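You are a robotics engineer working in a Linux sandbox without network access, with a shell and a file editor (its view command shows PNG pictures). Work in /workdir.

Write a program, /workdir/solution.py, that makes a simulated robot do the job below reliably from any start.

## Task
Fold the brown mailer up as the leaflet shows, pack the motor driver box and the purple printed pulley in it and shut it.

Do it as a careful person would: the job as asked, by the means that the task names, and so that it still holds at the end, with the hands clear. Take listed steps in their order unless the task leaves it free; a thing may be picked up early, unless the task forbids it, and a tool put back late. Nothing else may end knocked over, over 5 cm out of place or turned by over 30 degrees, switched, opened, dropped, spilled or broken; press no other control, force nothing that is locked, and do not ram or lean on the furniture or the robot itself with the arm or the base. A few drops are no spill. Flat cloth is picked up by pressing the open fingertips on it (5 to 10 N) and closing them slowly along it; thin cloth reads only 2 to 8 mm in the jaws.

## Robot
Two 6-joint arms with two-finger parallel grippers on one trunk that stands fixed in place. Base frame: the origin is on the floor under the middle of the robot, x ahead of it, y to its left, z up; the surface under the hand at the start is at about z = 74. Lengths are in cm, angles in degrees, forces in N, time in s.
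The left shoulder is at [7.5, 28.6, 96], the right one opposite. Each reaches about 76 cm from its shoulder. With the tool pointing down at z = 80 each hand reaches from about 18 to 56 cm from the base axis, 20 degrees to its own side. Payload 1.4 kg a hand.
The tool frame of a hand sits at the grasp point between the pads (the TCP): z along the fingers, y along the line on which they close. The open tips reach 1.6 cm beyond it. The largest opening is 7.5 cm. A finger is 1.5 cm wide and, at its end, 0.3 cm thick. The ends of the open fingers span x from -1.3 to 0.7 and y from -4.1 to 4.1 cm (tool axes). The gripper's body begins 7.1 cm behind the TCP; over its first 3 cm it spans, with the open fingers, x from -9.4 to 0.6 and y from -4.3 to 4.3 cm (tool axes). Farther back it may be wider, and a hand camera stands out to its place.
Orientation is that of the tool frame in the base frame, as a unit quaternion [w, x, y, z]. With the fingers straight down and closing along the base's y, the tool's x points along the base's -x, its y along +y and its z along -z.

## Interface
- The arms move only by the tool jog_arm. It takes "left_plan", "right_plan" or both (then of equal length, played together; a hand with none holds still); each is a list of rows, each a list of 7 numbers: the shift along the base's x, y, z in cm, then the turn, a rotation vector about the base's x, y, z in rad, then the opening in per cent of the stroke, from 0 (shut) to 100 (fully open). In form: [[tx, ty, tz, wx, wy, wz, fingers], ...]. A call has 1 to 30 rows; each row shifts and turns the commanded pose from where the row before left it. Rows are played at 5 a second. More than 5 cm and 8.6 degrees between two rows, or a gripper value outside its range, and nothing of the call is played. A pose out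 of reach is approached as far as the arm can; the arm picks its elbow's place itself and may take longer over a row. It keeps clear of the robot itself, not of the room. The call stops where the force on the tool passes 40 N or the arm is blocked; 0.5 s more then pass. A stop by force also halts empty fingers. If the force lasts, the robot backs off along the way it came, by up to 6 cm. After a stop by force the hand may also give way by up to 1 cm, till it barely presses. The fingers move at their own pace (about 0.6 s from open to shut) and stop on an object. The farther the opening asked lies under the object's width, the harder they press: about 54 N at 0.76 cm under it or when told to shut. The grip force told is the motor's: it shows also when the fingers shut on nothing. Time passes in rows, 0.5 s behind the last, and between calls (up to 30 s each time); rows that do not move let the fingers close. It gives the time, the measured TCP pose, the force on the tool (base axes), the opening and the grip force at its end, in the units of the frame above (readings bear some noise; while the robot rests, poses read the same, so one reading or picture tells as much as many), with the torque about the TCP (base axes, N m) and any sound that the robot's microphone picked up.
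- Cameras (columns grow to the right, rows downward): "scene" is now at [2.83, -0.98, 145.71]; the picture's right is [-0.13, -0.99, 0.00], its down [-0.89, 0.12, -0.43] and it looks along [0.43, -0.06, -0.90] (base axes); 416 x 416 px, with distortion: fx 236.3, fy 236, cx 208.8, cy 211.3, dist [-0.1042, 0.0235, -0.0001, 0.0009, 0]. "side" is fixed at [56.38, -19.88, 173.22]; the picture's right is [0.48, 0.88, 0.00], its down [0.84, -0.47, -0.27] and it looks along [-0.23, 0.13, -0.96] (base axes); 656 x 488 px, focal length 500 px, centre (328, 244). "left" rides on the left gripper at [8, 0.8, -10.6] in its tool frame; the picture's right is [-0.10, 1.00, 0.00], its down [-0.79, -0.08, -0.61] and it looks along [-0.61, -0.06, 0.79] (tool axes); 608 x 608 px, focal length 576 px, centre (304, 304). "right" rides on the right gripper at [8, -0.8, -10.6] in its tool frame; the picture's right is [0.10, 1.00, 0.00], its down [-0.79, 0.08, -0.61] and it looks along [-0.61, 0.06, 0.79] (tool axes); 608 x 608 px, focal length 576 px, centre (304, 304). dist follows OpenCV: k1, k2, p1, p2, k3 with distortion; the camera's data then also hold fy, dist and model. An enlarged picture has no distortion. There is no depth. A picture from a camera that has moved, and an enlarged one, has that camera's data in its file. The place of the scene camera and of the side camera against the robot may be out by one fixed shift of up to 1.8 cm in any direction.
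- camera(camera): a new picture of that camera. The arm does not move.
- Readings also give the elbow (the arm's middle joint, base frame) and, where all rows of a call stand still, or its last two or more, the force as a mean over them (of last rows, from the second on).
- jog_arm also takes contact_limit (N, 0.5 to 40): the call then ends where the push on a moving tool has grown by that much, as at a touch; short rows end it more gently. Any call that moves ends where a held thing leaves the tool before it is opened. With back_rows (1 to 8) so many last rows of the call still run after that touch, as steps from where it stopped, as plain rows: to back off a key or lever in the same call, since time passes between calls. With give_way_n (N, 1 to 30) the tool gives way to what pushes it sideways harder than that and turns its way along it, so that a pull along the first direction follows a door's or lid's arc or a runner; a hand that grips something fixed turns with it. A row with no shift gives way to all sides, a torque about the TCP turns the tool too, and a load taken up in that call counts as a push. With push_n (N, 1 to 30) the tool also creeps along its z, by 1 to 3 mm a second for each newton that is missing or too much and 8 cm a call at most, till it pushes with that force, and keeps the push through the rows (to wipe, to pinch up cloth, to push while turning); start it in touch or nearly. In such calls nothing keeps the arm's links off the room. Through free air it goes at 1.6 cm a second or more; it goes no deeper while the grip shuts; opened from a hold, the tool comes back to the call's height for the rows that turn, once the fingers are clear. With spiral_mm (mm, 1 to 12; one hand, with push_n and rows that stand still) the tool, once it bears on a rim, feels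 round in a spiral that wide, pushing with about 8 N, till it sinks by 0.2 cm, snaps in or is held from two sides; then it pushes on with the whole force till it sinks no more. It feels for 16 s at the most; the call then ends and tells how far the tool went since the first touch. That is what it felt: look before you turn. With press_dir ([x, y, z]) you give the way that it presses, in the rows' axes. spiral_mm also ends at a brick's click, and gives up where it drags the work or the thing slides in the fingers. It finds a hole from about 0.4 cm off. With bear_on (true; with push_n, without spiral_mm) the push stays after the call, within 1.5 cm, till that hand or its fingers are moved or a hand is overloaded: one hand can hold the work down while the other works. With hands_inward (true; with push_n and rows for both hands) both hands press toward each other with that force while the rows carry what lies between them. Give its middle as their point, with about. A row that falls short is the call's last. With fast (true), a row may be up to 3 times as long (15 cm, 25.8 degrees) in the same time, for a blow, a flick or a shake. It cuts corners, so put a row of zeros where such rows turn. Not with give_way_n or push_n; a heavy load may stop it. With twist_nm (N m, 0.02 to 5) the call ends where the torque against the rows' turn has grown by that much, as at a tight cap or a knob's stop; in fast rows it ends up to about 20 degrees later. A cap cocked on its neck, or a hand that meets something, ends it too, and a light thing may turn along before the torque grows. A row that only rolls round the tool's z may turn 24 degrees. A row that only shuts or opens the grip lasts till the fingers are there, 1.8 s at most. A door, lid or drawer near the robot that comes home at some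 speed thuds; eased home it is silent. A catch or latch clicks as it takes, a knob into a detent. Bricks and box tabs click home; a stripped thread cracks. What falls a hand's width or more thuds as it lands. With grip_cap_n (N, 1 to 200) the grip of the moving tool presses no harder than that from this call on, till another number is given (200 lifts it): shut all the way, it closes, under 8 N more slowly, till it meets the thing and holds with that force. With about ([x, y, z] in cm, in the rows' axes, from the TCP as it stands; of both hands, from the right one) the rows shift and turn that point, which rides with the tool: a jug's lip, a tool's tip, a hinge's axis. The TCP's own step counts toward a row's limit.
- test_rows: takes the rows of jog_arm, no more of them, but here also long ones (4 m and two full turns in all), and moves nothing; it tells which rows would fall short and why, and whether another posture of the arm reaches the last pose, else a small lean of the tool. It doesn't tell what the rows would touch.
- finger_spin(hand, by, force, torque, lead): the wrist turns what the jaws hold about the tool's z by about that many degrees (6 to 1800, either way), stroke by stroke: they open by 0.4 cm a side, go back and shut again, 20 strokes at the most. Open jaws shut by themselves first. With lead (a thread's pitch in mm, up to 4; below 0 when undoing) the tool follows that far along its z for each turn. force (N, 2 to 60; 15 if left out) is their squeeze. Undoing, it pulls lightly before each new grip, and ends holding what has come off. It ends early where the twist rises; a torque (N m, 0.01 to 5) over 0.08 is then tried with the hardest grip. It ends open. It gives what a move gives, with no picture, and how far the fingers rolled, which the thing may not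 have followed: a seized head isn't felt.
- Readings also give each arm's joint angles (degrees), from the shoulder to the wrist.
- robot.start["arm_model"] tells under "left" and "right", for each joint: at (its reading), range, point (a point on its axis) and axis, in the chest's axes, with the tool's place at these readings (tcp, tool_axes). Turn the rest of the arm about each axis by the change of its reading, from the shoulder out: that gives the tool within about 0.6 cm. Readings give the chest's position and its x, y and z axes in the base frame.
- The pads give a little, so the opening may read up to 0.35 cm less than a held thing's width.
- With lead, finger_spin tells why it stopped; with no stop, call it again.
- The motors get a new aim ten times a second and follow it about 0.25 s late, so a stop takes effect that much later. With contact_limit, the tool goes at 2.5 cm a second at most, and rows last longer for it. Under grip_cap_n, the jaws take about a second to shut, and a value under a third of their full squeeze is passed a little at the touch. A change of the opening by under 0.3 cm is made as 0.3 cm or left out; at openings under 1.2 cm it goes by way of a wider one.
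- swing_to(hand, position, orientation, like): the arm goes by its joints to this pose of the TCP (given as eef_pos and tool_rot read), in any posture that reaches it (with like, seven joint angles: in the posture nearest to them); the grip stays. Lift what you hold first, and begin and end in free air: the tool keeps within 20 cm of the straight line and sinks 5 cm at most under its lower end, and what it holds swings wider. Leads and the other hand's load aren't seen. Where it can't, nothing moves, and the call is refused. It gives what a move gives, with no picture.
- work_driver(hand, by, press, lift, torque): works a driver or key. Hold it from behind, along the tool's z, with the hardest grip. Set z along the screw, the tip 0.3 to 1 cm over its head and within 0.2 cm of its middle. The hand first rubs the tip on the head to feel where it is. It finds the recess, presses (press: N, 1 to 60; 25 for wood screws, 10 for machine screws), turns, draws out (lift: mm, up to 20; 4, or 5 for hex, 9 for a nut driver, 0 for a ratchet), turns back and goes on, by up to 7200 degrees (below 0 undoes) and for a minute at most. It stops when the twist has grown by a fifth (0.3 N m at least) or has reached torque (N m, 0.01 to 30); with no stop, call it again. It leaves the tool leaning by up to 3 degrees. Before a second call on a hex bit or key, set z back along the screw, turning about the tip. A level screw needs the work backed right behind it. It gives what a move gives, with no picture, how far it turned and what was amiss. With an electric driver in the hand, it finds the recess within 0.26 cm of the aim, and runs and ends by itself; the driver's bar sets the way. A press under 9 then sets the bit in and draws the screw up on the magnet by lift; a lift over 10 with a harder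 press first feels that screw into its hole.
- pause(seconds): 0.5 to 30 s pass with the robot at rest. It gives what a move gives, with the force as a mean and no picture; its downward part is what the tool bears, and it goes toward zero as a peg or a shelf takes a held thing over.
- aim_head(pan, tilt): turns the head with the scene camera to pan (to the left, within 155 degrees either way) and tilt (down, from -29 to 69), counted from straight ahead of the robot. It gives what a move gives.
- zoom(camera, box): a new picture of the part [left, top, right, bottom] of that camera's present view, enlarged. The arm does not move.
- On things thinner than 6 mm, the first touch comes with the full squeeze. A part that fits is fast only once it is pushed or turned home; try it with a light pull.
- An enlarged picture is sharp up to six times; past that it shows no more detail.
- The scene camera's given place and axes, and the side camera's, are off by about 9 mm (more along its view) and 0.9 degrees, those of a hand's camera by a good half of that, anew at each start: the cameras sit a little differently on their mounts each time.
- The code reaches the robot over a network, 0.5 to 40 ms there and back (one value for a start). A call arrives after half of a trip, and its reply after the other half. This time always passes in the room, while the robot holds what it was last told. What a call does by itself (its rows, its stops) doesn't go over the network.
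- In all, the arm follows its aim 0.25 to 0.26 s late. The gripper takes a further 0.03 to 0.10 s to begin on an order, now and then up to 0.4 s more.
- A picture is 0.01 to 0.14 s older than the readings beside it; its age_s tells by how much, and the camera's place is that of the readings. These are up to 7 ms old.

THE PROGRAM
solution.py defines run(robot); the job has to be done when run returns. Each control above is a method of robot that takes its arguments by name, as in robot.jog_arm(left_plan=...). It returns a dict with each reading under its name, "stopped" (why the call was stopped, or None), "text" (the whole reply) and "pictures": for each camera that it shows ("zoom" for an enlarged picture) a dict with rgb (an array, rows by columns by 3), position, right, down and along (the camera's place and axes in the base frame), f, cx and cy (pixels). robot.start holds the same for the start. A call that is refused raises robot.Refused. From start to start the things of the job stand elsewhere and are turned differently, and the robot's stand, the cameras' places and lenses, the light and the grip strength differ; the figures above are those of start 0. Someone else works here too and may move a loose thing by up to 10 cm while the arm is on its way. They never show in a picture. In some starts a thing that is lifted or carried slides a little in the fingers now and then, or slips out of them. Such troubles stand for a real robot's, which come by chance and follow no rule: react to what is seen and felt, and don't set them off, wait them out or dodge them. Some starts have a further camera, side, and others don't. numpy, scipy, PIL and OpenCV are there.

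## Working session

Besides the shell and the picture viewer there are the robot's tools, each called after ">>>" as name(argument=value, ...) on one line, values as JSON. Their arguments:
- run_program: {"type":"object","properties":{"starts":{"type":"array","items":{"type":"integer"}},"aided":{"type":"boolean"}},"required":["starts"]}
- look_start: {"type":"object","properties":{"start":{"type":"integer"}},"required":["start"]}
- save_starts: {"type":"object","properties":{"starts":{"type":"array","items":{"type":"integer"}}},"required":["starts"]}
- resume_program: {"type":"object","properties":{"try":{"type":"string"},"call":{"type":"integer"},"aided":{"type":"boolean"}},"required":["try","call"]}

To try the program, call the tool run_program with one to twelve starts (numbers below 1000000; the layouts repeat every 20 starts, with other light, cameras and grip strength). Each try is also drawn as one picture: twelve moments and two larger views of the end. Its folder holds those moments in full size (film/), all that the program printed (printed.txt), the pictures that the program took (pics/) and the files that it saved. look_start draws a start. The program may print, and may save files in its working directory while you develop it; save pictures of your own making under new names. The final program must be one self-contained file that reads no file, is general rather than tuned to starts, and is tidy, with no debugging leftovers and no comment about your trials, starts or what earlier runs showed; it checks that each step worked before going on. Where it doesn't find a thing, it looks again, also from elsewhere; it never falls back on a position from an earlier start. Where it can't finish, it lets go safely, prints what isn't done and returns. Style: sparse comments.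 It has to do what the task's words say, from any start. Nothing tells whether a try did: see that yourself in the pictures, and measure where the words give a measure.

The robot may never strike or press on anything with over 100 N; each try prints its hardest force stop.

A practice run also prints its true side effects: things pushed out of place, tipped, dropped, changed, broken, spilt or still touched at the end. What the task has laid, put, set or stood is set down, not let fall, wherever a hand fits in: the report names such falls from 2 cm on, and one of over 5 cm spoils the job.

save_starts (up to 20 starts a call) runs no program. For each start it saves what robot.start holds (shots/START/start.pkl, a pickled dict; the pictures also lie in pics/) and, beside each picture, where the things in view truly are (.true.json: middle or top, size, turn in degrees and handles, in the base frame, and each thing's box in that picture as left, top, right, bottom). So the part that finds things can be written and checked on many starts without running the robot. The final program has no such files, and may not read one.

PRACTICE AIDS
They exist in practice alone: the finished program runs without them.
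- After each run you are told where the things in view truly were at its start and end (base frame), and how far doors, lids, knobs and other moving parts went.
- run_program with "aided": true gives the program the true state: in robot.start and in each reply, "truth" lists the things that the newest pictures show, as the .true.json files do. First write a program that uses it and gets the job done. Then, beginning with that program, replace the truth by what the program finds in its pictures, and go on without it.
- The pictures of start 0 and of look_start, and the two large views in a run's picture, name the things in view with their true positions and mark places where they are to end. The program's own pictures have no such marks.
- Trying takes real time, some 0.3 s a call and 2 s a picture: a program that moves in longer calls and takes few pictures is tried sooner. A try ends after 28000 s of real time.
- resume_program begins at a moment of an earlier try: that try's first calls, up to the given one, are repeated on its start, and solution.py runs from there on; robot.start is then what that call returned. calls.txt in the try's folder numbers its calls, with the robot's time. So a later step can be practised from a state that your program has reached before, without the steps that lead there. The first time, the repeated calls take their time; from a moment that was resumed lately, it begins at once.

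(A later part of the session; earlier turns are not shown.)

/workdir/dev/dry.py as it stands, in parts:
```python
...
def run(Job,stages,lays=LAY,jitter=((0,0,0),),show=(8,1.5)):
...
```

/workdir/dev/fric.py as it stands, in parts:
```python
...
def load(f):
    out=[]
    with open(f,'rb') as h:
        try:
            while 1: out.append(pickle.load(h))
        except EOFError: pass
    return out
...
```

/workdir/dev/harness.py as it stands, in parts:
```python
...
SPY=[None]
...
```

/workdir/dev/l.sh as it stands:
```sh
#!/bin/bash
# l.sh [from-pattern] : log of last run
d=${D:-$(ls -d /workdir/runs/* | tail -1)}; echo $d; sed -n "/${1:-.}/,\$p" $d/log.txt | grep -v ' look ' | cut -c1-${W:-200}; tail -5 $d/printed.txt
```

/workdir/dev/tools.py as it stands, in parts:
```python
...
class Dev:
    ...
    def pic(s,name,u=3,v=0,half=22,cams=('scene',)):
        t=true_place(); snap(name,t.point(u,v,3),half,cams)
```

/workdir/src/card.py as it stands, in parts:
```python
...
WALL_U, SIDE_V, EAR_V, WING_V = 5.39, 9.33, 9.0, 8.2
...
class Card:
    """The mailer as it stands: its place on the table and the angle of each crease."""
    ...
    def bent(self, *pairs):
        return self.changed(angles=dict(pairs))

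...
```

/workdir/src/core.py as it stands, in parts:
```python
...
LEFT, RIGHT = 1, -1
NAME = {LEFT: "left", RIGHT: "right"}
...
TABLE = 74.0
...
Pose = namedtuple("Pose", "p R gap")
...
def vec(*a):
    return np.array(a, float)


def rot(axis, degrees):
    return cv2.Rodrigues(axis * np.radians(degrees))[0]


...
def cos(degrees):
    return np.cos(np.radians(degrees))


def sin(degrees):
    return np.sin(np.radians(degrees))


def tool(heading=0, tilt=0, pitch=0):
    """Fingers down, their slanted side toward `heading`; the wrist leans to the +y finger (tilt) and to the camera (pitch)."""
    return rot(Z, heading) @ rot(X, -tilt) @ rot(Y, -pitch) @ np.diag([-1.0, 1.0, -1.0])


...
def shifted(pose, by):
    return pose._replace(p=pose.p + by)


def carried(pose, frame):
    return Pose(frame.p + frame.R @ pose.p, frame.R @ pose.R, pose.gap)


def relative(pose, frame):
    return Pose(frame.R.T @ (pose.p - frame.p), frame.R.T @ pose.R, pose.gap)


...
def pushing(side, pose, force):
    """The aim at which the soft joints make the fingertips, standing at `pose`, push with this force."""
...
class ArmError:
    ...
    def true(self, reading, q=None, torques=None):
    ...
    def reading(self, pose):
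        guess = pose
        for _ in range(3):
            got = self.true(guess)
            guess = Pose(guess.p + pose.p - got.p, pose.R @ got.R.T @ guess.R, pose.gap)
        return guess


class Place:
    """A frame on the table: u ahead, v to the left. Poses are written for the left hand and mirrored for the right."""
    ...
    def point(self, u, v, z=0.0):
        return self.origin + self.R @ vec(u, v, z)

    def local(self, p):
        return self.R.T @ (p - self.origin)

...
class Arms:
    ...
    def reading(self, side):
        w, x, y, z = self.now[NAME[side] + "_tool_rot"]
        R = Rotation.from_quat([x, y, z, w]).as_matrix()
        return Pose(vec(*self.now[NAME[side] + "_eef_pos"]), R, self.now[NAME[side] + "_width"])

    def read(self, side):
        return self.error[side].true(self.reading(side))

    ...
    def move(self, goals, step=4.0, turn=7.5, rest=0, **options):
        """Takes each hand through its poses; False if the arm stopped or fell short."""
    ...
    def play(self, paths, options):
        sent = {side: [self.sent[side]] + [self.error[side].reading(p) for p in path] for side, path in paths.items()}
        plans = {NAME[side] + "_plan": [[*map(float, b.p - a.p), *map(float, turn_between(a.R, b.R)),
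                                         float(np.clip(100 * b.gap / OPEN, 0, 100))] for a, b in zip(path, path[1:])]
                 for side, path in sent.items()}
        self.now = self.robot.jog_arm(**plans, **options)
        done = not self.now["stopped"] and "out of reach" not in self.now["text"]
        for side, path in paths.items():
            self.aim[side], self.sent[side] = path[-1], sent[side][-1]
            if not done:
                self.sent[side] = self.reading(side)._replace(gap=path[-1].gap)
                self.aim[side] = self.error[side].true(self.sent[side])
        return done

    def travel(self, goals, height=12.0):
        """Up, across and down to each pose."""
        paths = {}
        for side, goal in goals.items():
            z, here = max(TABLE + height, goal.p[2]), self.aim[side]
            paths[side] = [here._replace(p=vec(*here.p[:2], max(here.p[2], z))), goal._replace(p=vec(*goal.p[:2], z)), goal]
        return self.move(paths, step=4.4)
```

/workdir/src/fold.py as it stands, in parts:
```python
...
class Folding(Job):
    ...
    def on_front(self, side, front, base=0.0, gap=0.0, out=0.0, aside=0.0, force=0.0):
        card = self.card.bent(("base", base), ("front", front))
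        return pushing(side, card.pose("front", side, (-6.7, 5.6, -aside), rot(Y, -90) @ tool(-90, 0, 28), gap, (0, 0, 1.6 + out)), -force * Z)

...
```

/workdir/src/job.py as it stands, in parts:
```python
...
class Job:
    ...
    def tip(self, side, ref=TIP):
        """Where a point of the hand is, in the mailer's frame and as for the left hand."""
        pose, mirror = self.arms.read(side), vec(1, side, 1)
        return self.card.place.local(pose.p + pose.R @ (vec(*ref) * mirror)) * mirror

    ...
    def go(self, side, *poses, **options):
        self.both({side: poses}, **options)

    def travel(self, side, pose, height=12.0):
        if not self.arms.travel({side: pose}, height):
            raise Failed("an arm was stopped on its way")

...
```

```bash
cd /workdir && cat > src/sides.py <<'E'
from fold import *

BOX_X = 36.5


class Sides(Folding):
    def steady(self, roll=0.0, force=6):
        """Sets the box on the table, or lifts its far side, with the hand that holds it."""
        side, place = self.holder, self.stand
        pose = carried(self.grip, Pose(place.origin, place.R, 0.0))
        pivot, turn = place.point(0, side * SIDE_V), rot(place.R[:, 0], -side * roll)
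        self.go(side, pushing(side, Pose(pivot + turn @ (pose.p - pivot), turn @ pose.R, 0.0), -force * Z), turn=4)

    def set_box(self):
        side = self.holder = -self.lead
        wall = Card(0, 0, 0, {"front": 89})
        pose = wall.pose("front", side, (-6.7, self.tip(side)[1], 0), rot(Y, -90) @ tool(-90, 0, 28))
        self.grip, self.stand = shifted(pose, -TABLE * Z), Place(BOX_X, self.lane, 0)
        self.steady(force=1)
        self.steady()
        self.card = Card(BOX_X, self.lane, 0, self.card.angles)
        self.look()

    def behind_ear(self, side, wall, angle, angles, shift=(0, 0, 0)):
        ear, u = (wall + " ear", side), WALL_U + 1.7
        frame = self.card.bent((ear, angle)).frame(ear)
        at = self.card.place.local(frame.p + frame.R @ vec(-u if wall == "front" else u, side * (EAR_V + 3.8), -0.5))
        return self.at(side, at * vec(1, side, 1) + shift, angles)

    def sweep_ear(self, side, wall, angles, way):
        def pose(angle, shift=(0, 0, 0)):
            return self.behind_ear(side, wall, angle, angles, shift)

        self.travel(side, pose(way[0], (0, 6, 3)), 7)
        self.go(side, pose(way[0]), step=2.5)
        self.go(side, *map(pose, way[1:-1]), step=2)
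        self.go(side, pose(way[-1]), step=1.0, rest=1)
        self.go(side, *(pose(angle) for angle in (120, 85) if angle < way[-1]), pose(70, (0, 3, 4)), step=2.5)

    def ears(self, side):
        self.sweep_ear(side, "back", (0, 58, 8), (-55, -10, 30, 65, 95))
        self.sweep_ear(side, "back", (-90, -28, 31), (25, 70, 105, 135, 170))
        self.sweep_ear(side, "front", (-90, 0, 35), (-25, 10, 45, 80, 110, 135, 166))
        self.go(side, self.at(side, (-1, 24, 9), (0, 45, 15)), step=4, turn=7.5)
        self.look()

    def nudge_back(self, side):
        def pose(u, v):
            return self.at(side, (u, v, 13), (0, 52, 2))

        self.go(side, pose(0, 20), pose(9.5, 19), pose(9.5, 6), step=3)
        self.go(side, pose(4.6, 6), step=1, rest=1)
        self.go(side, pose(9.5, 6), pose(9.5, 19), pose(0, 22), step=3)
        self.look()

    def beside(self, side, v, z, tilt, pitch, gap=0.0, force=None):
        """Across a side wall; v and z place the inner finger's tip."""
        return self.at(side, (-0.5, v, z), (0, tilt, pitch), gap, (0, -gap / 2, 1.6), force)

    def raise_side(self, side):
        def behind(angle, tilt, pitch):
            return self.beside(side, SIDE_V + 9.8 * cos(angle) + 0.5 * sin(angle), 0.14 + 9.8 * sin(angle) - 0.5 * cos(angle), tilt, pitch)

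        self.go(side, self.beside(side, 23.5, 2.5, 52, 5), step=3)
        self.steady(roll=12, force=0)
        self.go(side, self.beside(side, 23, 0.5, 52, 5), self.beside(side, 19, 0.5, 52, 5))
        self.steady()
        self.look()
        self.go(side, behind(20, 55, 5), behind(40, 50, 10))
        self.go(side, behind(52, 45, 16), behind(65, 38, 22))
        self.go(side, behind(78, 30, 26), behind(90, 20, 26), step=1.2)
        self.look()

    def roll_side(self, side):
        def pose(v, z, tilt, gap, force=None):
            return self.beside(side, v, z, tilt, 26, gap, force)

        self.go(side, pose(8.6, 10, 20, 1), pose(6.8, 9.8, 20, 5.2), pose(5.2, 8.5, 20, 5.2), step=0.8)
        self.go(side, pose(4.7, 6.6, 20, 5.3), pose(4.9, 5.6, 20, 5.1), step=0.8)
        self.go(side, pose(5.4, 4.0, 15, 4.4), pose(6.4, 2.7, 8, 3.1), step=0.8, rest=1)
        for gap, z in ((2.2, 2.5), (1.7, 2.8), (1.3, 2.8), (0.9, 2.2), (1.3, 1.8), (1.7, 1.8)):
            self.arms.move({side: pose(9.55 - gap, z, 0, gap)}, rest=2)
            self.go(side, pose(9.55 - gap, z, 0, gap))
        self.go(side, pose(7, 1.8, 0, 4), rest=1)
        self.go(side, pose(7, 9, 0, 4), step=3)
        self.look()

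    def seat_side(self, side):
        def pose(z, force=0):
            return self.at(side, (-0.8, 8.8, z), (-90, 0, 12), 3.0, force=(0, 0, -force))

        self.go(side, pose(9), step=3, turn=7.5)
        self.go(side, pose(6.3), step=1.5)
        for force in (10, 18):
            self.go(side, pose(6.1, force), step=1.0, rest=1)
        self.go(side, pose(6.3), pose(9))
        self.look()

    def change_hands(self):
        """The free hand takes the box by its finished side wall, and the other lets go of the front wall."""
        side, other = -self.holder, self.holder
        self.go(side, self.beside(side, 7, 9, 0, 26, 4), step=3, turn=7.5)
        self.go(side, self.beside(side, 7, 2.5, 0, 26, 4), step=2)
        self.go(side, self.beside(side, 9, 2.5, 0, 26), rest=5, grip_cap_n=30)
        self.holder, self.stand = side, self.card.place
        self.grip = relative(self.arms.aim[side], Pose(self.stand.origin, self.stand.R, 0.0))
        here = self.arms.read(other)
        self.go(other, here._replace(gap=0.0))
        self.go(other, here._replace(gap=2.5), rest=2)
        self.go(other, shifted(here._replace(gap=2.5), 9 * Z), step=3)
        self.steady()
        self.go(other, self.at(other, (-2, 22, 10), (-45, 20, 20)), step=4, turn=7.5)
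        self.look()
E
cat > dev/exp.py <<'E'
from tools import *
import sides
class Job(Dev,sides.Sides):
    LOUD=('raise_side','roll_side','steady','seat_side','change_hands'); PICS=()
    def lanes(s):
        T=SPY[0].T; s.lane=float(np.clip((T['motor driver box']['centre'][1]+T['purple printed pulley']['centre'][1])/2,-8,8))
    def ears1(s): s.ears(s.lead)
    def nudge1(s): s.nudge_back(s.lead)
    def raise1(s): s.raise_side(s.lead)
    def roll1(s): s.roll_side(s.lead)
    def seat1(s): s.seat_side(s.lead)
    def ears2(s): s.ears(-s.lead)
    def raise2(s): s.raise_side(-s.lead)
    def roll2(s): s.roll_side(-s.lead)
    def seat2(s): s.seat_side(-s.lead); s.pic('end',0,0,16,('scene','side'))
STAGES=['calibrate','lanes','square_up','take_wing','slide_to_work','crease_back','raise_front','set_box','ears1','nudge1','raise1','roll1','seat1','change_hands','ears2','raise2','roll2','seat2']
E
cat > /tmp/d.py <<'E'
import sys; sys.path[:0]=['/workdir/dev']
from dry import *
import sides
class J(sides.Sides):
    def look(s,*a,**k): pass
    def init(s):
        s.lead=LEFT if s.lane>0 else RIGHT; s.card=C.Card(33.5,s.lane,0,{'back':86,'front':89}); s.arms.move({-s.lead:s.on_front(-s.lead,89)})
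    def one(s): s.ears(s.lead); s.nudge_back(s.lead); s.raise_side(s.lead); s.roll_side(s.lead); s.seat_side(s.lead)
    def two(s): s.ears(-s.lead); s.raise_side(-s.lead); s.roll_side(-s.lead); s.seat_side(-s.lead)
run(J,['init','set_box','one','change_hands','two'],lays=(0,3,12,13,19))
E
python3 /tmp/d.py
```

```text
time 152
```

>>> resume_program(try="runs/058_start10", call=190, aided=true)

```text
start 10: the program ran to its end; ended at 347 s after 66 calls; force stops 0; side effects: post box right side is still touched; post box right inner is still touched; picture: runs/059_start10/film.png
truly, at the start (base frame, cm): brown mailer middle [23.6, -8.5, 74.1], turned -93.0 degrees; motor driver box middle [36.0, 23.1, 74.9], turned -75.0 degrees; brown mailer inside top [24.0, -8.5, 74.3], turned -93.0 degrees; purple printed pulley middle [39.0, -37.5, 74.8], turned -175.0 degrees; brown mailer left outer wall middle [24.1, 3.8, 74.1], turned to -0.0 degrees (shut 90.0, open 0.0); brown mailer left wall top middle [24.3, 7.1, 74.1], turned to 0.0 degrees (shut 90.0, open 0.0); brown mailer left back ear middle [32.3, 2.5, 74.1], turned to 0.0 degrees (shut 90.0, open 0.0); brown mailer right back ear middle [31.3, -20.2, 74.1], turned to 0.0 degrees (shut 90.0, open 0.0); brown mailer left inner wall middle [24.4, 10.3, 74.1], turned to 0.0 degrees (shut 90.0, open 0.0); brown mailer right lid wing middle [39.7, -19.6, 74.1], turned to 0.0 degrees (shut 90.0, open 0.0); brown mailer right inner wall middle [22.7, -27.2, 74.1], turned to 0.0 degrees (shut 90.0, open 0.0); brown mailer right wall top middle [22.9, -24.0, 74.1], turned to 0.0 degrees (shut 90.0, open 0.0); brown mailer left front ear middle [15.9, 3.3, 74.1], turned to -0.0 degrees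 (shut 90.0, open 0.0); brown mailer right outer wall middle [23.0, -20.7, 74.1], turned to -0.0 degrees (shut 90.0, open 0.0); brown mailer left lid wing middle [40.6, 1.1, 74.1], turned to 0.0 degrees (shut 90.0, open 0.0); brown mailer back wall middle [31.9, -8.8, 74.1], turned to -0.0 degrees (shut 90.0, open 0.0)
truly, at the end (base frame, cm): brown mailer middle [37.2, -6.8, 74.1], turned -92.0 degrees; motor driver box middle [36.0, 23.1, 74.9], turned -75.0 degrees; brown mailer inside top [37.6, -6.8, 74.3], turned -92.0 degrees; purple printed pulley middle [39.0, -37.5, 74.8], turned -175.0 degrees; brown mailer right inner wall middle [36.8, -15.5, 77.3], turned to 99.6 degrees (shut 90.0, open 0.0); brown mailer right outer wall middle [36.8, -16.1, 77.1], turned to 90.3 degrees (shut 90.0, open 0.0); brown mailer right front ear middle [33.7, -15.7, 77.0], turned to 89.8 degrees (shut 90.0, open 0.0); brown mailer right wall top middle [36.8, -15.7, 80.1], turned to 80.8 degrees (shut 90.0, open 0.0); brown mailer right back ear middle [39.9, -15.9, 77.0], turned to 89.8 degrees (shut 90.0, open 0.0); brown mailer left inner wall middle [37.7, 5.4, 82.0], turned to 1.4 degrees (shut 90.0, open 0.0); brown mailer left lid wing middle [43.4, 3.3, 85.3], turned to 0.1 degrees (shut 90.0, open 0.0); brown mailer left wall top middle [37.8, 6.3, 78.9], turned to 56.6 degrees (shut 90.0, open 0.0); brown mailer left back ear middle [40.7, 2.1, 77.0], turned to 89.3 degrees (shut 90.0, open 0.0); brown mailer left front ear middle [34.5, 2.5, 77.0], turned to 85.2 degrees (shut 90.0, open 0.0); brown mailer left outer wall middle [37.7, 4.5, 76.4], turned to 48.7 degrees (shut 90.0, open 0.0); brown mailer front wall middle [31.7, -6.6, 77.1], turned to 88.9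 degrees (shut 90.0, open 0.0)
truly, parts that move: brown mailer left outer wall turns from 90 (shut) to 0 (open) degrees: -0 at the start, -0 to 90.4 on the way, 48.7 at the end; brown mailer left wall top turns from 90 (shut) to 0 (open) degrees: 0 at the start, 0 to 98.8 on the way, 56.6 at the end; brown mailer left back ear turns from 90 (shut) to 0 (open) degrees: 0 at the start, -18.4 to 172 on the way, 89.3 at the end; brown mailer right back ear turns from 90 (shut) to 0 (open) degrees: 0 at the start, 0 to 89.9 on the way, 89.8 at the end; brown mailer left inner wall turns from 90 (shut) to 0 (open) degrees: 0 at the start, 0 to 13.6 on the way, 1.4 at the end; brown mailer right lid wing turns from 90 (shut) to 0 (open) degrees: 0 at the start, 0 to 0.4 on the way, 0.4 at the end; brown mailer right inner wall turns from 90 (shut) to 0 (open) degrees: 0 at the start, 0 to 102.7 on the way, 99.6 at the end; brown mailer right wall top turns from 90 (shut) to 0 (open) degrees: 0 at the start, 0 to 80.9 on the way, 80.8 at the end
```

```bash
cd /workdir && W=150 dev/l.sh
```

```text
/workdir/runs/059_start10
nearest checkpoint 0.10000000000000009
resumed after seat1 190
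191 change102: M37.1,-6.6,-3 back=88 front=88 Lbe=-18? Rbe=90 Rfe=90 Rinner=99 Router=90 Rtop=80 | r -0.5,-9.0,9.0 e-0.0,0.0,-0.0 F2,2,-1 w4.0 j47 
192 change103: | r -0.4,-8.9,2.8 e0.1,0.1,0.3 F-1,0,2 w4.0 j42 
193 change104: M37.1,-6.6,-2 | r -0.7,-9.0,2.7 e-0.0,-0.0,0.2 F-0,1,0 w0.9 j41 f+/Rfear0.3@1 f+/Router*@2 f+/Rtop0.1@4 f-/Rfear0.3@1 f-/Rtop0.0@3 f-/R
194 change108: | l -5.4,5.3,1.3 e0.2,0.1,0.1 F-2,1,-3 w0.2 j57 f+/front*@3 f-/front*@3
195 change109: | l -5.4,5.3,1.3 e0.2,0.1,0.1 F0,-0,-2 w2.5 j57 
196 change110: | l -4.7,4.5,11.5 e0.9,-0.6,1.3 F0,-1,-1 w2.5 j60 
197 steady12: | r -0.8,-8.9,2.6 e1.5,0.9,1.4 F1,0,9 w0.9 j41 f+/Rfear0.2@2 f+/Router*@2 f+/Rtop*@4 f-/Rtop0.2@3 f-/Rinner0.0@2
198 change112: | l -0.6,21.2,11.4 e0.9,-0.8,1.4 F-7,1,-0 w0.0 j50 
200 =change_hands: M37.1,-6.6,-2 back=88 front=88 Lbe=-18? Rbe=90 Rfe=90 Rinner=100 Router=90 Rtop=81 
CK change_hands call 200 clock 275 real 32
218 =ears2: M37.4,-6.7,-4 back=89 front=90 Lbe=90? Lfe=80? Rbe=90 Rfe=90 Rinner=100 Router=90 Rtop=81 
CK ears2 call 218 clock 306 real 63
219 raise_64: M37.3,-6.7,-4 | l 0.6,22.6,3.8 e0.9,-0.9,1.4 F-6,-4,3 w0.0 j38 
220 steady12: M37.1,-6.8,-2 z1.8 t11 | r -0.6,-9.3,2.7 e0.1,-0.0,0.2 F-2,0,3 w0.9 j35 f+/Router0.2@0 f-/Rfear*@1 f-/Rbear0.3@1 f-/Router*@2 f-/Rtop*@3
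221 raise_66: | l 1.5,18.4,1.8 e1.0,-0.7,1.3 F4,3,-4 w0.0 j40 
222 steady12: M37.1,-6.6,-2 Linner=8 Louter=17 Ltop=8 | r -0.7,-9.0,2.6 e1.6,0.8,1.4 F-2,-4,8 w0.9 j41 f+/Rfear0.2@2 f+/Router*@2 f+/Rtop0.1@4 f-/Rtop
224 raise_69: Lfe=83 Louter=37 | l 0.5,16.7,6.9 e0.9,-0.6,0.9 F5,2,-2 w0.0 j44 f+/Linner*@0 f-/Linner*@1
225 raise_70: Lfe=86 Louter=60 | l 0.4,13.8,9.9 e0.9,-0.2,1.1 F5,-0,-1 w0.0 j39 f+/Linner*@0 f-/Linner*@0
226 raise_71: Lfe=89 Louter=83 | l 0.4,9.7,11.2 e0.8,-0.2,1.2 F-2,3,-0 w0.0 j53 f+/Linner*@0 f-/Linner*@0
228 =raise2: M37.1,-6.6,-2 back=89? front=89 Lbe=90? Lfe=89 Linner=6 Louter=83 Ltop=7 Rbe=90 Rfe=90 Rinner=100 Router=90 Rtop=81 
CK raise2 call 228 clock 317 real 22
229 roll_s78: Linner=14 Louter=90 Ltop=39 | l 0.5,7.5,9.0 e1.0,-0.2,1.4 F-3,5,2 w5.2 j55 f-/Linner*@0
230 roll_s79: Linner=11 Ltop=61 | l 0.6,6.5,7.2 e1.0,-0.9,2.4 F-3,2,6 w5.2 j54 f+/Louter*@0 f+/Ltop*@0 f+/Linner0.2@0 f-/Linner*@0
231 roll_s80: M37.1,-6.8,-2 Linner=3 Ltop=81 | l 0.9,7.1,6.4 e1.3,-1.1,3.9 F-5,5,14 w3.1 j62 f+/Louter0.2@0 f+/Ltop*@0 f+/Linner*@0 f-/Linner*@0
233 roll_s83: M37.2,-6.8,-2 Ltop=90 | l 0.9,7.3,6.2 e1.4,-1.3,3.6 F-4,3,9 w2.2 j66 f+/Louter0.3@0 f+/Ltop*@0 f+/Linner*@0 f-/Linner*@0
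235 roll_s83: | l 1.0,7.5,6.2 e1.5,-1.4,3.3 F-4,1,8 w1.7 j65 f+/Ltop*@0 f+/Linner*@0 f-/Linner*@0
237 roll_s83: Ltop=92 | l 1.0,7.7,6.2 e1.5,-1.5,3.3 F-0,-1,8 w1.3 j65 f+/Ltop*@0 f+/Linner*@0 f-/Linner*@0
239 roll_s83: Ltop=99 | l 1.0,7.9,6.0 e1.5,-1.5,3.8 F-2,-1,12 w0.8 j65 f+/Ltop*@0 f+/Linner*@0 f-/Linner*@0
241 roll_s83: | l 1.0,7.6,6.0 e1.5,-1.5,4.1 F-5,2,12 w1.3 j65 f+/Ltop*@0 f+/Linner*@0 f-/Linner*@-0
243 roll_s83: | l 1.0,7.4,6.0 e1.5,-1.5,4.1 F-4,3,13 w1.8 j65 f+/Ltop*@0 f+/Linner*@0 f-/Linner*@0
244 roll_s84: M37.2,-6.8,-3 | l 0.9,6.5,6.1 e1.5,-2.7,4.2 F-4,-1,11 w4.0 j67 f+/Louter0.3@0 f+/Ltop*@0 f+/Linner*@0
245 roll_s85: Lfe=86 Louter=53 Ltop=59 | l 0.3,8.5,10.3 e1.0,-0.8,1.3 F-0,-0,-2 w4.0 j55 f+/Linner*@0
247 =roll2: M37.2,-6.8,-2 back=89? front=89 Lbe=89 Lfe=86 Louter=53 Ltop=59 Rbe=90 Rfe=90 Rinner=100 Router=90 Rtop=81 
CK roll2 call 247 clock 337 real 36
248 seat_s92: M37.2,-6.8,-3 | l 0.1,7.9,10.4 e0.8,-0.8,1.4 F-3,2,-1 w3.1 j42 
249 seat_s93: | l 0.2,7.8,8.0 e0.9,-0.9,1.7 F2,-2,1 w3.1 j46 
250 seat_s95: M37.2,-6.8,-2 Louter=50 Ltop=57 | l -1.1,9.0,5.3 e1.2,-1.1,1.8 F-1,0,2 w3.1 j46 f-/Lfear*@0 f-/Linner0.3@6
251 seat_s95: | l -1.2,8.9,5.2 e2.3,-2.3,3.5 F1,-3,9 w3.1 j46 f-/Lfear*@0
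252 seat_s96: | l 0.2,8.0,9.9 e0.9,-0.8,0.9 F-4,4,-2 w3.1 j41 
256 =seat2: M37.2,-6.8,-2 back=89? front=89 Lbe=89 Lfe=85 Louter=49 Ltop=57 Rbe=90 Rfe=90 Rinner=100 Router=90 Rtop=81 
CK seat2 call 256 clock 347 real 19
```

```bash
cd /workdir && python3 - <<'E'
import pickle
for d,ns in(('057',(167,168,169,170,172)),('059',(193,194,195,196))):
  f=open(f'/workdir/runs/{d}_start10/jog.pkl','rb'); pickle.load(f)
  try:
    while 1:
      n,kw,r=pickle.load(f)
      if n in ns: print(n,r['left_eef_pos'],r['left_force'],[round(sum(x[i] for x in kw['left_plan']),2) for i in range(3)] if 'left_plan' in kw else '', r['text'][:200].replace('\n','|') if n in(169,) else '')
  except EOFError: pass
E
```

```text
167 [31.04, -1.97, 77.75] [-1.2, 1.2, 3.9]  
168 [31.04, -1.96, 77.75] [-0.3, 0.6, 4.4]  
169 [31.28, -2.02, 77.92] [-0.5, 0.5, 0.1]  clock: 237.9|left_eef_pos: [31.28, -2.02, 77.92]|left_tool_rot: [0.211, 0.715, 0.645, -0.171]|left_force: [-0.5, 0.5, 0.1]|left_mean force: [-1.01, 1.26, 4.46]|left_torque: [0.04, -0.12, 0.03]|left_wi
170 [31.27, -2.01, 77.9] [-1.0, 0.8, 0.9]  
172 [31.27, -2.01, 77.9] [-0.5, 0.8, 1.3]  
193 [31.29, -1.96, 77.87] [-0.2, -0.5, 0.2]  
194 [31.49, -1.88, 77.98] [-1.7, 1.1, -2.9] [1.11, -0.96, 1.58] 
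195 [31.51, -1.87, 78.0] [0.2, -0.5, -1.8] [0.0, -0.0, 0.0] 
196 [32.05, -2.52, 88.22] [0.0, -0.6, -0.7] [-0.08, 0.09, 8.98] 
```

```bash
cd /workdir && python3 - <<'E'
p='src/core.py'; s=open(p).read()
s=s.replace('''            self.aim[side], self.sent[side] = path[-1], sent[side][-1]
            if not done:
                self.sent[side] = self.reading(side)._replace(gap=path[-1].gap)
                self.aim[side] = self.error[side].true(self.sent[side])
        return done
''','''            self.aim[side], self.sent[side] = path[-1], sent[side][-1]
        if not done:
            self.start_afresh(*(NAME if self.now["stopped"] else paths))
        return done

    def start_afresh(self, *sides):
        """After a stop the motors aim at where the hands are."""
        for side in sides:
            self.sent[side] = self.reading(side)._replace(gap=self.sent[side].gap)
            self.aim[side] = self.error[side].true(self.sent[side])

    def grip(self, side, gap, rest=2, **options):
        return self.move({side: self.aim[side]._replace(gap=gap)}, rest=rest, **options)
''')
open(p,'w').write(s)
p='src/sides.py'; s=open(p).read()
a=s.index('        for gap, z in ((2.2'); b=s.index('        self.go(side, pose(7, 1.8, 0, 4)')
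s=s[:a]+'''        self.go(side, pose(7.35, 2.6, 0, 2.3), step=0.8)
        for gap, z in ((1.7, 2.9), (1.3, 2.6), (0.9, 2.2), (1.3, 1.8), (1.7, 1.8)):
            self.arms.grip(side, gap)
            self.go(side, pose(9.55 - gap, z, 0, gap))
'''+s[b:]
open(p,'w').write(s)
E
sed -i "s/LOUD=('raise_side','roll_side','steady','seat_side','change_hands')/LOUD=('roll_side','seat_side')/" dev/exp.py
```

```text
(no output)
```

>>> resume_program(try="runs/055_start10", call=162, aided=true)

```text
start 10: the program ran to its end; ended at 345 s after 90 calls; force stops 0; side effects: post box right side is still touched; post box right inner is still touched; picture: runs/060_start10/film.png
truly, at the start (base frame, cm): brown mailer middle [23.6, -8.5, 74.1], turned -93.0 degrees; motor driver box middle [36.0, 23.1, 74.9], turned -75.0 degrees; brown mailer inside top [24.0, -8.5, 74.3], turned -93.0 degrees; purple printed pulley middle [39.0, -37.5, 74.8], turned -175.0 degrees; brown mailer left outer wall middle [24.1, 3.8, 74.1], turned to -0.0 degrees (shut 90.0, open 0.0); brown mailer left wall top middle [24.3, 7.1, 74.1], turned to 0.0 degrees (shut 90.0, open 0.0); brown mailer left back ear middle [32.3, 2.5, 74.1], turned to 0.0 degrees (shut 90.0, open 0.0); brown mailer right back ear middle [31.3, -20.2, 74.1], turned to 0.0 degrees (shut 90.0, open 0.0); brown mailer left inner wall middle [24.4, 10.3, 74.1], turned to 0.0 degrees (shut 90.0, open 0.0); brown mailer right lid wing middle [39.7, -19.6, 74.1], turned to 0.0 degrees (shut 90.0, open 0.0); brown mailer right inner wall middle [22.7, -27.2, 74.1], turned to 0.0 degrees (shut 90.0, open 0.0); brown mailer right wall top middle [22.9, -24.0, 74.1], turned to 0.0 degrees (shut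 90.0, open 0.0); brown mailer left front ear middle [15.9, 3.3, 74.1], turned to -0.0 degrees (shut 90.0, open 0.0); brown mailer right outer wall middle [23.0, -20.7, 74.1], turned to -0.0 degrees (shut 90.0, open 0.0); brown mailer left lid wing middle [40.6, 1.1, 74.1], turned to 0.0 degrees (shut 90.0, open 0.0); brown mailer back wall middle [31.9, -8.8, 74.1], turned to -0.0 degrees (shut 90.0, open 0.0)
truly, at the end (base frame, cm): brown mailer middle [36.9, -6.8, 74.1], turned -91.0 degrees; motor driver box middle [36.0, 23.1, 74.9], turned -75.0 degrees; brown mailer inside top [37.3, -6.8, 74.3], turned -91.0 degrees; purple printed pulley middle [39.0, -37.5, 74.8], turned -175.0 degrees; brown mailer right inner wall middle [36.8, -15.4, 77.3], turned to 99.5 degrees (shut 90.0, open 0.0); brown mailer right outer wall middle [36.8, -16.1, 77.1], turned to 90.0 degrees (shut 90.0, open 0.0); brown mailer right front ear middle [33.7, -15.7, 77.0], turned to 89.5 degrees (shut 90.0, open 0.0); brown mailer right wall top middle [36.8, -15.7, 80.1], turned to 80.9 degrees (shut 90.0, open 0.0); brown mailer left inner wall middle [37.1, 4.0, 80.9], turned to 41.1 degrees (shut 90.0, open 0.0); brown mailer right back ear middle [39.9, -15.8, 77.0], turned to 89.5 degrees (shut 90.0, open 0.0); brown mailer left wall top middle [37.1, 6.4, 78.9], turned to 55.9 degrees (shut 90.0, open 0.0); brown mailer left lid wing middle [42.9, 3.5, 85.3], turned to 0.1 degrees (shut 90.0, open 0.0); brown mailer left front ear middle [34.0, 2.5, 77.0], turned to 85.2 degrees (shut 90.0, open 0.0); brown mailer left outer wall middle [37.1, 4.6, 76.4], turned to 48.1 degrees (shut 90.0, open 0.0); brown mailer left back ear middle [40.2, 2.4, 77.0], turned to 84.8 degrees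 (shut 90.0, open 0.0); brown mailer front wall middle [31.5, -6.7, 77.1], turned to 88.9 degrees (shut 90.0, open 0.0)
truly, parts that move: brown mailer left outer wall turns from 90 (shut) to 0 (open) degrees: -0 at the start, -0 to 90.4 on the way, 48.1 at the end; brown mailer left wall top turns from 90 (shut) to 0 (open) degrees: 0 at the start, 0 to 99.4 on the way, 55.9 at the end; brown mailer left back ear turns from 90 (shut) to 0 (open) degrees: 0 at the start, -18.4 to 161.1 on the way, 84.8 at the end; brown mailer right back ear turns from 90 (shut) to 0 (open) degrees: 0 at the start, 0 to 90.1 on the way, 89.5 at the end; brown mailer left inner wall turns from 90 (shut) to 0 (open) degrees: 0 at the start, 0 to 75.1 on the way, 41.1 at the end; brown mailer right lid wing turns from 90 (shut) to 0 (open) degrees: 0 at the start, 0 to 0.4 on the way, 0.4 at the end; brown mailer right inner wall turns from 90 (shut) to 0 (open) degrees: 0 at the start, 0 to 105 on the way, 99.5 at the end; brown mailer right wall top turns from 90 (shut) to 0 (open) degrees: 0 at the start, 0 to 90.9 on the way, 80.9 at the end
```

```bash
cd /workdir && W=125 dev/l.sh
```

```text
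/workdir/runs/060_start10
nearest checkpoint 0.10000000000000853
resumed after raise1 162
163 roll_s78: M36.9,-6.6,-2 back=84 front=89 Lbe=-18? Rbe=90 Rfe=90 Rinner=14 Router=90 Rtop=49 | r -0.6,-7.9,7.8 e-0.1,-0.2,
164 roll_s79: Rtop=84 | r -0.4,-7.0,5.2 e0.1,0.3,0.5 F-0,-0,4 w5.2 j34 f+/Rfear0.2@0 f+/Router*@0 f-/Rinner0.0@0
165 roll_s80: Rinner=58 Rtop=90 | r -0.1,-7.9,3.1 e0.4,0.1,0.6 F-2,-2,3 w2.9 j38 f+/Rfear0.1@0 f+/Router*@1 f-/Rinner0.2@0
166 roll_s81: Rinner=68 | r -0.0,-8.2,3.0 e0.4,0.3,0.4 F-0,-2,1 w2.2 j42 f+/Rfear0.2@1 f+/Rbear0.2@1 f+/Router*@2 f+/Rtop*@3 
168 roll_s84: Rinner=80 Rtop=84 | r -0.0,-8.4,3.0 e0.4,0.3,0.1 F1,-4,-1 w1.8 j42 f+/Rfear0.1@1 f+/Rbear0.2@1 f+/Router*@2 f+/
   !! 169 238.4 stopped in row 3 (right hand): the held thing left the tool; the commanded pose is now the measured one ['sto
170 roll_s84: M37.0,-6.5,-2 Rinner=104 Rtop=75 | r -0.4,-8.9,2.9 e0.1,0.1,0.3 F0,1,0 w1.3 j42 f+/Router0.1@2 f+/Rtop0.2@3 f-/
172 roll_s84: | r -0.4,-9.0,2.9 e0.2,0.2,0.7 F-1,0,5 w0.9 j41 f+/Rfear0.3@1 f+/Router*@2 f+/Rtop0.1@3 f-/Rfear0.3@1 f-/Rtop0.
174 roll_s84: | r -0.6,-8.9,2.1 e-0.0,0.1,0.3 F-1,-1,1 w1.3 j41 f+/Router0.1@2 f+/Rtop0.2@4 f-/Rinner0.2@1
176 roll_s84: | r -0.7,-8.8,2.0 e-0.1,0.0,0.2 F2,-0,1 w1.8 j41 f+/Router0.2@2 f+/Rtop0.3@4
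177 roll_s85: | r -0.7,-8.9,1.9 e-0.1,0.2,0.1 F1,1,0 w4.0 j41 
178 roll_s86: | r -0.9,-8.9,8.9 e-0.3,0.2,-0.1 F-0,-1,-3 w4.0 j47 
180 =roll1: M37.0,-6.5,-2 back=84 front=89 Lbe=-18? Rbe=90 Rfe=90 Rinner=104 Router=90 Rtop=75 
CK roll1 call 180 clock 248 real 45
181 seat_s93: | r -0.8,-8.9,9.0 e-0.0,-0.1,0.0 F-0,0,0 w3.1 j45 
182 seat_s94: | r -0.8,-8.9,6.5 e0.0,-0.1,0.2 F0,0,1 w3.1 j51 f+/Rtop0.2@0 f+/Rinner0.3@0 f-/Rtop0.2@0 f-/Rinner0.3@0
   !! 183 253.9 None ['heard: click, click']
183 seat_s96: back=88 Rinner=99 Rtop=80 | r -1.0,-9.0,6.1 e1.4,0.6,1.8 F-0,1,12 w3.1 j51 f+/Router*@0 f+/Rtop*@0 f+/Rinner*@-
184 seat_s96: | r -1.0,-9.0,6.0 e2.7,1.3,3.1 F-1,0,17 w3.1 j51 f+/Router*@-0 f+/Rtop*@0 f+/Rinner*@0 f-/Router*@0 f-/Rtop*@0 
185 seat_s97: | r -1.0,-8.8,8.8 e-0.2,-0.0,-0.2 F0,-0,-1 w3.1 j45 
187 =seat1: M37.0,-6.5,-2 back=88 front=89 Lbe=-18? Rbe=90 Rfe=90 Rinner=99 Router=90 Rtop=80 
CK seat1 call 187 clock 258 real 22
197 =change_hands: M37.0,-6.5,-2 back=88 front=89 Lbe=-18? Rbe=90 Rfe=90 Rinner=99 Router=90 Rtop=81 
CK change_hands call 197 clock 273 real 32
215 =ears2: M37.0,-6.5,-2 back=88 front=89 Lbe=82? Lfe=83? Rbe=90 Rfe=90 Rinner=99 Router=90 Rtop=81 
CK ears2 call 215 clock 304 real 66
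225 =raise2: M36.9,-6.6,-1 back=88? front=89 Lbe=88 Lfe=88 Linner=5 Louter=79 Ltop=6 Rbe=90 Rfe=90 Rinner=99 Router=90 Rtop=8
CK raise2 call 225 clock 315 real 23
226 roll_s78: Linner=13 Louter=90 Ltop=49 | l -0.8,8.5,7.3 e-0.2,0.8,-0.3 F-1,4,3 w5.2 j50 f-/Linner*@0
227 roll_s79: Ltop=83 | l -0.3,7.1,5.1 e0.2,-0.1,0.4 F-1,2,3 w5.2 j49 f+/Lfear0.3@0 f+/Louter*@0 f-/Linner*@0
228 roll_s80: M36.9,-6.7,-1 Linner=37 Ltop=99 | l -0.1,7.7,3.5 e0.4,-0.3,1.0 F1,-2,4 w3.1 j56 f+/Lfear*@0 f+/Lbear0.2@0 f+/Lo
229 roll_s81: Linner=56 | l -0.1,8.0,3.2 e0.4,-0.5,0.6 F-1,1,3 w2.2 j63 f+/Lfear*@1 f+/Lbear*@1 f+/Louter*@1 f+/Ltop*@3 f-/Li
231 roll_s84: Linner=61 | l -0.0,8.2,3.2 e0.4,-0.6,0.3 F2,-1,1 w1.9 j63 f+/Lfear*@1 f+/Lbear*@1 f+/Louter*@1 f+/Ltop*@3 f+/Li
233 roll_s84: Linner=68 Ltop=94 | l -0.0,8.3,3.3 e0.5,-0.6,0.7 F1,-0,3 w1.8 j62 f+/Lfear*@1 f+/Lbear0.1@0 f+/Louter*@1 f+/Lto
235 roll_s84: M36.9,-6.8,-1 Linner=73 Ltop=90 | l -0.0,8.4,3.2 e0.4,-0.8,1.0 F-1,2,7 w1.7 j62 f+/Lfear0.1@0 f+/Lbear0.2@0 f+/
237 roll_s84: | l -0.1,8.4,3.2 e0.4,-0.6,1.3 F-4,5,7 w1.7 j62 f+/Lfear0.0@0 f+/Lbear0.1@1 f+/Louter*@1 f+/Ltop*@3 f-/Linner0.
239 roll_s84: | l -0.1,8.3,2.6 e0.3,-0.6,0.8 F-1,2,4 w1.9 j62 f+/Lfear*@0 f+/Lbear0.1@1 f+/Louter*@2 f+/Ltop*@3 f-/Linner0.1@
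240 roll_s85: Linner=62 Louter=88 | l -0.1,8.4,2.4 e0.4,-0.7,0.6 F0,-2,2 w4.0 j62 f-/Linner*@0
241 roll_s86: Lbe=85 Lfe=86 Linner=41 Louter=51 Ltop=56 | l -0.8,9.4,8.6 e-0.3,0.2,-0.4 F1,-0,-3 w4.0 j58 
243 =roll2: M36.9,-6.8,-1 back=88? front=89 Lbe=85 Lfe=86 Linner=41 Louter=51 Ltop=56 Rbe=90 Rfe=90 Rinner=100 Router=90 Rtop
CK roll2 call 243 clock 335 real 41
244 seat_s93: | l -1.1,8.8,8.9 e-0.3,0.0,-0.1 F-1,2,0 w3.1 j42 
245 seat_s94: Linner=47 Louter=48 Ltop=66 | l -0.9,8.7,6.5 e-0.1,-0.1,0.2 F-1,2,1 w3.1 j47 f+/Linner*@0 f-/Linner*@0
246 seat_s96: Linner=50 Ltop=70 | l -1.2,9.0,5.7 e1.0,-1.2,2.1 F0,-1,9 w3.1 j47 f+/Linner*@0 f-/Lfear*@0 f-/Linner*@0
247 seat_s96: | l -1.3,9.0,5.5 e2.2,-2.3,3.8 F-1,1,16 w3.1 j47 f+/Linner*@0 f-/Lfear*@-0 f-/Linner*@0
248 seat_s97: Linner=41 Ltop=56 | l -0.9,9.0,8.5 e-0.1,0.2,-0.5 F3,-3,-3 w3.1 j42 f+/Linner0.2@0 f-/Linner0.1@0
252 =seat2: M36.9,-6.8,-1 back=88? front=89 Lbe=85 Lfe=85 Linner=41 Louter=48 Ltop=56 Rbe=90 Rfe=90 Rinner=100 Router=90 Rtop
CK seat2 call 252 clock 345 real 21
```

```bash
cd /workdir && python3 - <<'E'
p='src/sides.py'; s=open(p).read()
a=s.index('    def roll_side'); b=s.index('    def seat_side')
s=s[:a]+'''    def roll_side(self, side):
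        """The inner finger rolls the inner wall over and down while the outer finger backs the outer wall."""
        def over(angle, gap):
            return self.beside(side, SIDE_V - 5 * sin(angle) + 0.2 * cos(angle), 6 + 5 * cos(angle) + 0.2 * sin(angle), 20, 26, gap)

        def down(angle, tilt):
            v, z = 8.67 - 4.3 * cos(angle) - 0.14 * sin(angle), 6 - 4.3 * sin(angle)
            return self.beside(side, v, z, tilt, 26, (9.5 - v) / cos(tilt) + (6 - z) * max(0, -sin(tilt)))

        def astride(z, tilt, gap):
            return self.beside(side, 9.47 - gap * cos(tilt) - (6 - z) * sin(tilt), z, tilt, 26, gap)

        self.go(side, over(10, 1), over(35, 5.8), over(60, 5.8), over(85, 5.8), step=0.8)
        self.go(side, down(10, 15), down(30, 5), down(50, -5), step=0.8)
        self.go(side, down(66, -12), step=0.8, rest=1)
        self.arms.move({side: astride(1.9, -12, 1.5)}, rest=3)
        self.go(side, astride(1.9, -12, 1.5))
        self.go(side, astride(1.5, -7, 1.5), turn=0.8)
        self.go(side, astride(1.1, 0, 1.5), turn=0.8)
        self.go(side, self.beside(side, 7, 1.8, 0, 26, 4), rest=1)
        self.go(side, self.beside(side, 7, 9, 0, 26, 4), step=3)
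        self.look()

'''+s[b:]
s=s.replace("SIDE_V + 9.8 * cos(angle) + 0.5 * sin(angle), 0.14 + 9.8 * sin(angle)","SIDE_V + 10.8 * cos(angle) + 0.5 * sin(angle), 0.14 + 10.8 * sin(angle)")
s=s.replace("self.beside(side, 19, 0.5, 52, 5)","self.beside(side, 19.8, 0.5, 52, 5)")
open(p,'w').write(s)
E
python3 /tmp/d.py
```

```text
time 144
```

>>> resume_program(try="runs/060_start10", call=215, aided=true)

```text
start 10: the program ran to its end; ended at 324 s after 16 calls; force stops 0; side effects: post box right side is still touched; post box right inner is still touched; post box left side is still touched; post box left inner is still touched; picture: runs/061_start10/film.png
truly, at the start (base frame, cm): brown mailer middle [23.6, -8.5, 74.1], turned -93.0 degrees; motor driver box middle [36.0, 23.1, 74.9], turned -75.0 degrees; brown mailer inside top [24.0, -8.5, 74.3], turned -93.0 degrees; purple printed pulley middle [39.0, -37.5, 74.8], turned -175.0 degrees; brown mailer left outer wall middle [24.1, 3.8, 74.1], turned to -0.0 degrees (shut 90.0, open 0.0); brown mailer left wall top middle [24.3, 7.1, 74.1], turned to 0.0 degrees (shut 90.0, open 0.0); brown mailer left back ear middle [32.3, 2.5, 74.1], turned to 0.0 degrees (shut 90.0, open 0.0); brown mailer right back ear middle [31.3, -20.2, 74.1], turned to 0.0 degrees (shut 90.0, open 0.0); brown mailer left inner wall middle [24.4, 10.3, 74.1], turned to 0.0 degrees (shut 90.0, open 0.0); brown mailer right lid wing middle [39.7, -19.6, 74.1], turned to 0.0 degrees (shut 90.0, open 0.0); brown mailer right inner wall middle [22.7, -27.2, 74.1], turned to 0.0 degrees (shut 90.0, open 0.0); brown mailer right wall top middle [22.9, -24.0, 74.1], turned to 0.0 degrees (shut 90.0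, open 0.0); brown mailer left front ear middle [15.9, 3.3, 74.1], turned to -0.0 degrees (shut 90.0, open 0.0); brown mailer right outer wall middle [23.0, -20.7, 74.1], turned to -0.0 degrees (shut 90.0, open 0.0); brown mailer left lid wing middle [40.6, 1.1, 74.1], turned to 0.0 degrees (shut 90.0, open 0.0); brown mailer back wall middle [31.9, -8.8, 74.1], turned to -0.0 degrees (shut 90.0, open 0.0)
truly, at the end (base frame, cm): brown mailer middle [37.2, -6.9, 74.2], turned -92.0 degrees; motor driver box middle [36.0, 23.1, 74.9], turned -75.0 degrees; brown mailer inside top [37.6, -6.9, 74.3], turned -92.0 degrees; purple printed pulley middle [39.0, -37.5, 74.8], turned -175.0 degrees; brown mailer left wall top middle [37.5, 2.0, 80.2], turned to 70.0 degrees (shut 90.0, open 0.0); brown mailer right inner wall middle [36.9, -15.6, 77.3], turned to 99.4 degrees (shut 90.0, open 0.0); brown mailer right outer wall middle [36.9, -16.2, 77.1], turned to 90.3 degrees (shut 90.0, open 0.0); brown mailer left inner wall middle [37.5, 1.4, 77.4], turned to 103.3 degrees (shut 90.0, open 0.0); brown mailer right front ear middle [33.8, -15.8, 77.0], turned to 89.8 degrees (shut 90.0, open 0.0); brown mailer left outer wall middle [37.5, 2.4, 77.2], turned to 90.4 degrees (shut 90.0, open 0.0); brown mailer right wall top middle [36.9, -15.8, 80.1], turned to 81.0 degrees (shut 90.0, open 0.0); brown mailer left front ear middle [34.4, 2.2, 77.1], turned to 90.0 degrees (shut 90.0, open 0.0); brown mailer right back ear middle [40.0, -16.0, 77.1], turned to 89.8 degrees (shut 90.0, open 0.0); brown mailer left back ear middle [40.6, 2.0, 77.1], turned to 90.0 degrees (shut 90.0, open 0.0); brown mailer left lid wing middle [43.4, 3.2, 85.4], turned to 0.1 degrees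 (shut 90.0, open 0.0); brown mailer front wall middle [31.7, -6.7, 77.1], turned to 88.5 degrees (shut 90.0, open 0.0)
truly, parts that move: brown mailer left outer wall turns from 90 (shut) to 0 (open) degrees: -0 at the start, -0 to 90.5 on the way, 90.4 at the end; brown mailer left wall top turns from 90 (shut) to 0 (open) degrees: 0 at the start, 0 to 99.5 on the way, 70 at the end; brown mailer left back ear turns from 90 (shut) to 0 (open) degrees: 0 at the start, -18.4 to 161.1 on the way, 90 at the end; brown mailer right back ear turns from 90 (shut) to 0 (open) degrees: 0 at the start, 0 to 90.1 on the way, 89.8 at the end; brown mailer left inner wall turns from 90 (shut) to 0 (open) degrees: 0 at the start, 0 to 103.3 on the way, 103.3 at the end; brown mailer right lid wing turns from 90 (shut) to 0 (open) degrees: 0 at the start, 0 to 0.4 on the way, 0.4 at the end; brown mailer right inner wall turns from 90 (shut) to 0 (open) degrees: 0 at the start, 0 to 105 on the way, 99.4 at the end; brown mailer right wall top turns from 90 (shut) to 0 (open) degrees: 0 at the start, 0 to 90.9 on the way, 81 at the end
```

```bash
cd /workdir && W=150 dev/l.sh
```

```text
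/workdir/runs/061_start10
resumed after ears2 215
225 =raise2: M36.9,-6.6,-1 back=88? front=89 Lbe=88 Lfe=88 Linner=6 Louter=79 Ltop=7 Rbe=90 Rfe=90 Rinner=99 Router=90 Rtop=81 
CK raise2 call 225 clock 315 real 21
226 roll_s86: Linner=12 Louter=90 Ltop=71 | l -0.6,7.4,5.9 e-0.1,0.3,0.3 F-1,2,2 w5.8 j49 f-/Linner*@0
227 roll_s87: Linner=31 Ltop=100 | l -0.3,7.3,3.7 e0.2,-0.5,0.8 F-2,3,3 w4.0 j64 f+/Lfear0.1@1 f+/Louter*@1 f+/Ltop*@2 f-/Linner0.0@0
228 roll_s88: M36.9,-6.7,-1 Linner=43 | l -0.1,7.8,3.4 e0.4,-0.8,0.9 F-0,-1,3 w3.6 j57 f+/Lfear0.3@2 f+/Louter*@2 f+/Ltop*@2 f-/Linner*@0
230 roll_s90: M37.0,-6.8,-1 Lbe=92 Lfe=92 Linner=90 Ltop=77 | l -0.1,8.5,3.5 e0.5,-1.2,1.4 F0,0,7 w1.8 j59 f+/Lfear0.2@2 f+/Lbear0.3@0 f+/Louter*@1 f+
   !! 231 324.5 stopped in row 7 (left hand): the held thing left the tool; the commanded pose is now the measured one ['stopped in row 7 (left hand):
231 roll_s91: M37.2,-6.9,-2 Linner=103 Ltop=70 | l -0.0,8.7,3.7 e0.0,0.0,0.0 F-0,1,0 w1.4 j63 f+/Lfear0.1@1 f+/Lbear0.2@0 f+/Louter*@1 f+/Ltop*@2 f+/L
e
    getattr(job,st)() if isinstance(st,str) else getattr(job,st[0])(*st[1:])
    ~~~~~~~~~~~~~~~^^
  File "/workdir/dev/exp.py", line 14, in roll2
    def roll2(s): s.roll_side(-s.lead)
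                  ~~~~~~~~~~~^^^^^^^^^
  File "/workdir/src/sides.py", line 91, in roll_side
    self.go(side, astride(1.5, -7, 1.5), turn=0.8)
    ~~~~~~~^^^^^^^^^^^^^^^^^^^^^^^^^^^^^^^^^^^^^^^
  File "/workdir/src/job.py", line 30, in go
    self.both({side: poses}, **options)
    ~~~~~~~~~^^^^^^^^^^^^^^^^^^^^^^^^^^
  File "/workdir/dev/tools.py", line 33, in both
    try: super().both(goals,*a,**k)
         ~~~~~~~~~~~~^^^^^^^^^^^^^^
  File "/workdir/src/job.py", line 27, in both
    raise Failed("an arm was stopped: " + (self.arms.now["stopped"] or "out of reach"))
core.Failed: an arm was stopped: stopped in row 7 (left hand): the held thing left the tool; the commanded pose is now the measured one

231 error: 
```

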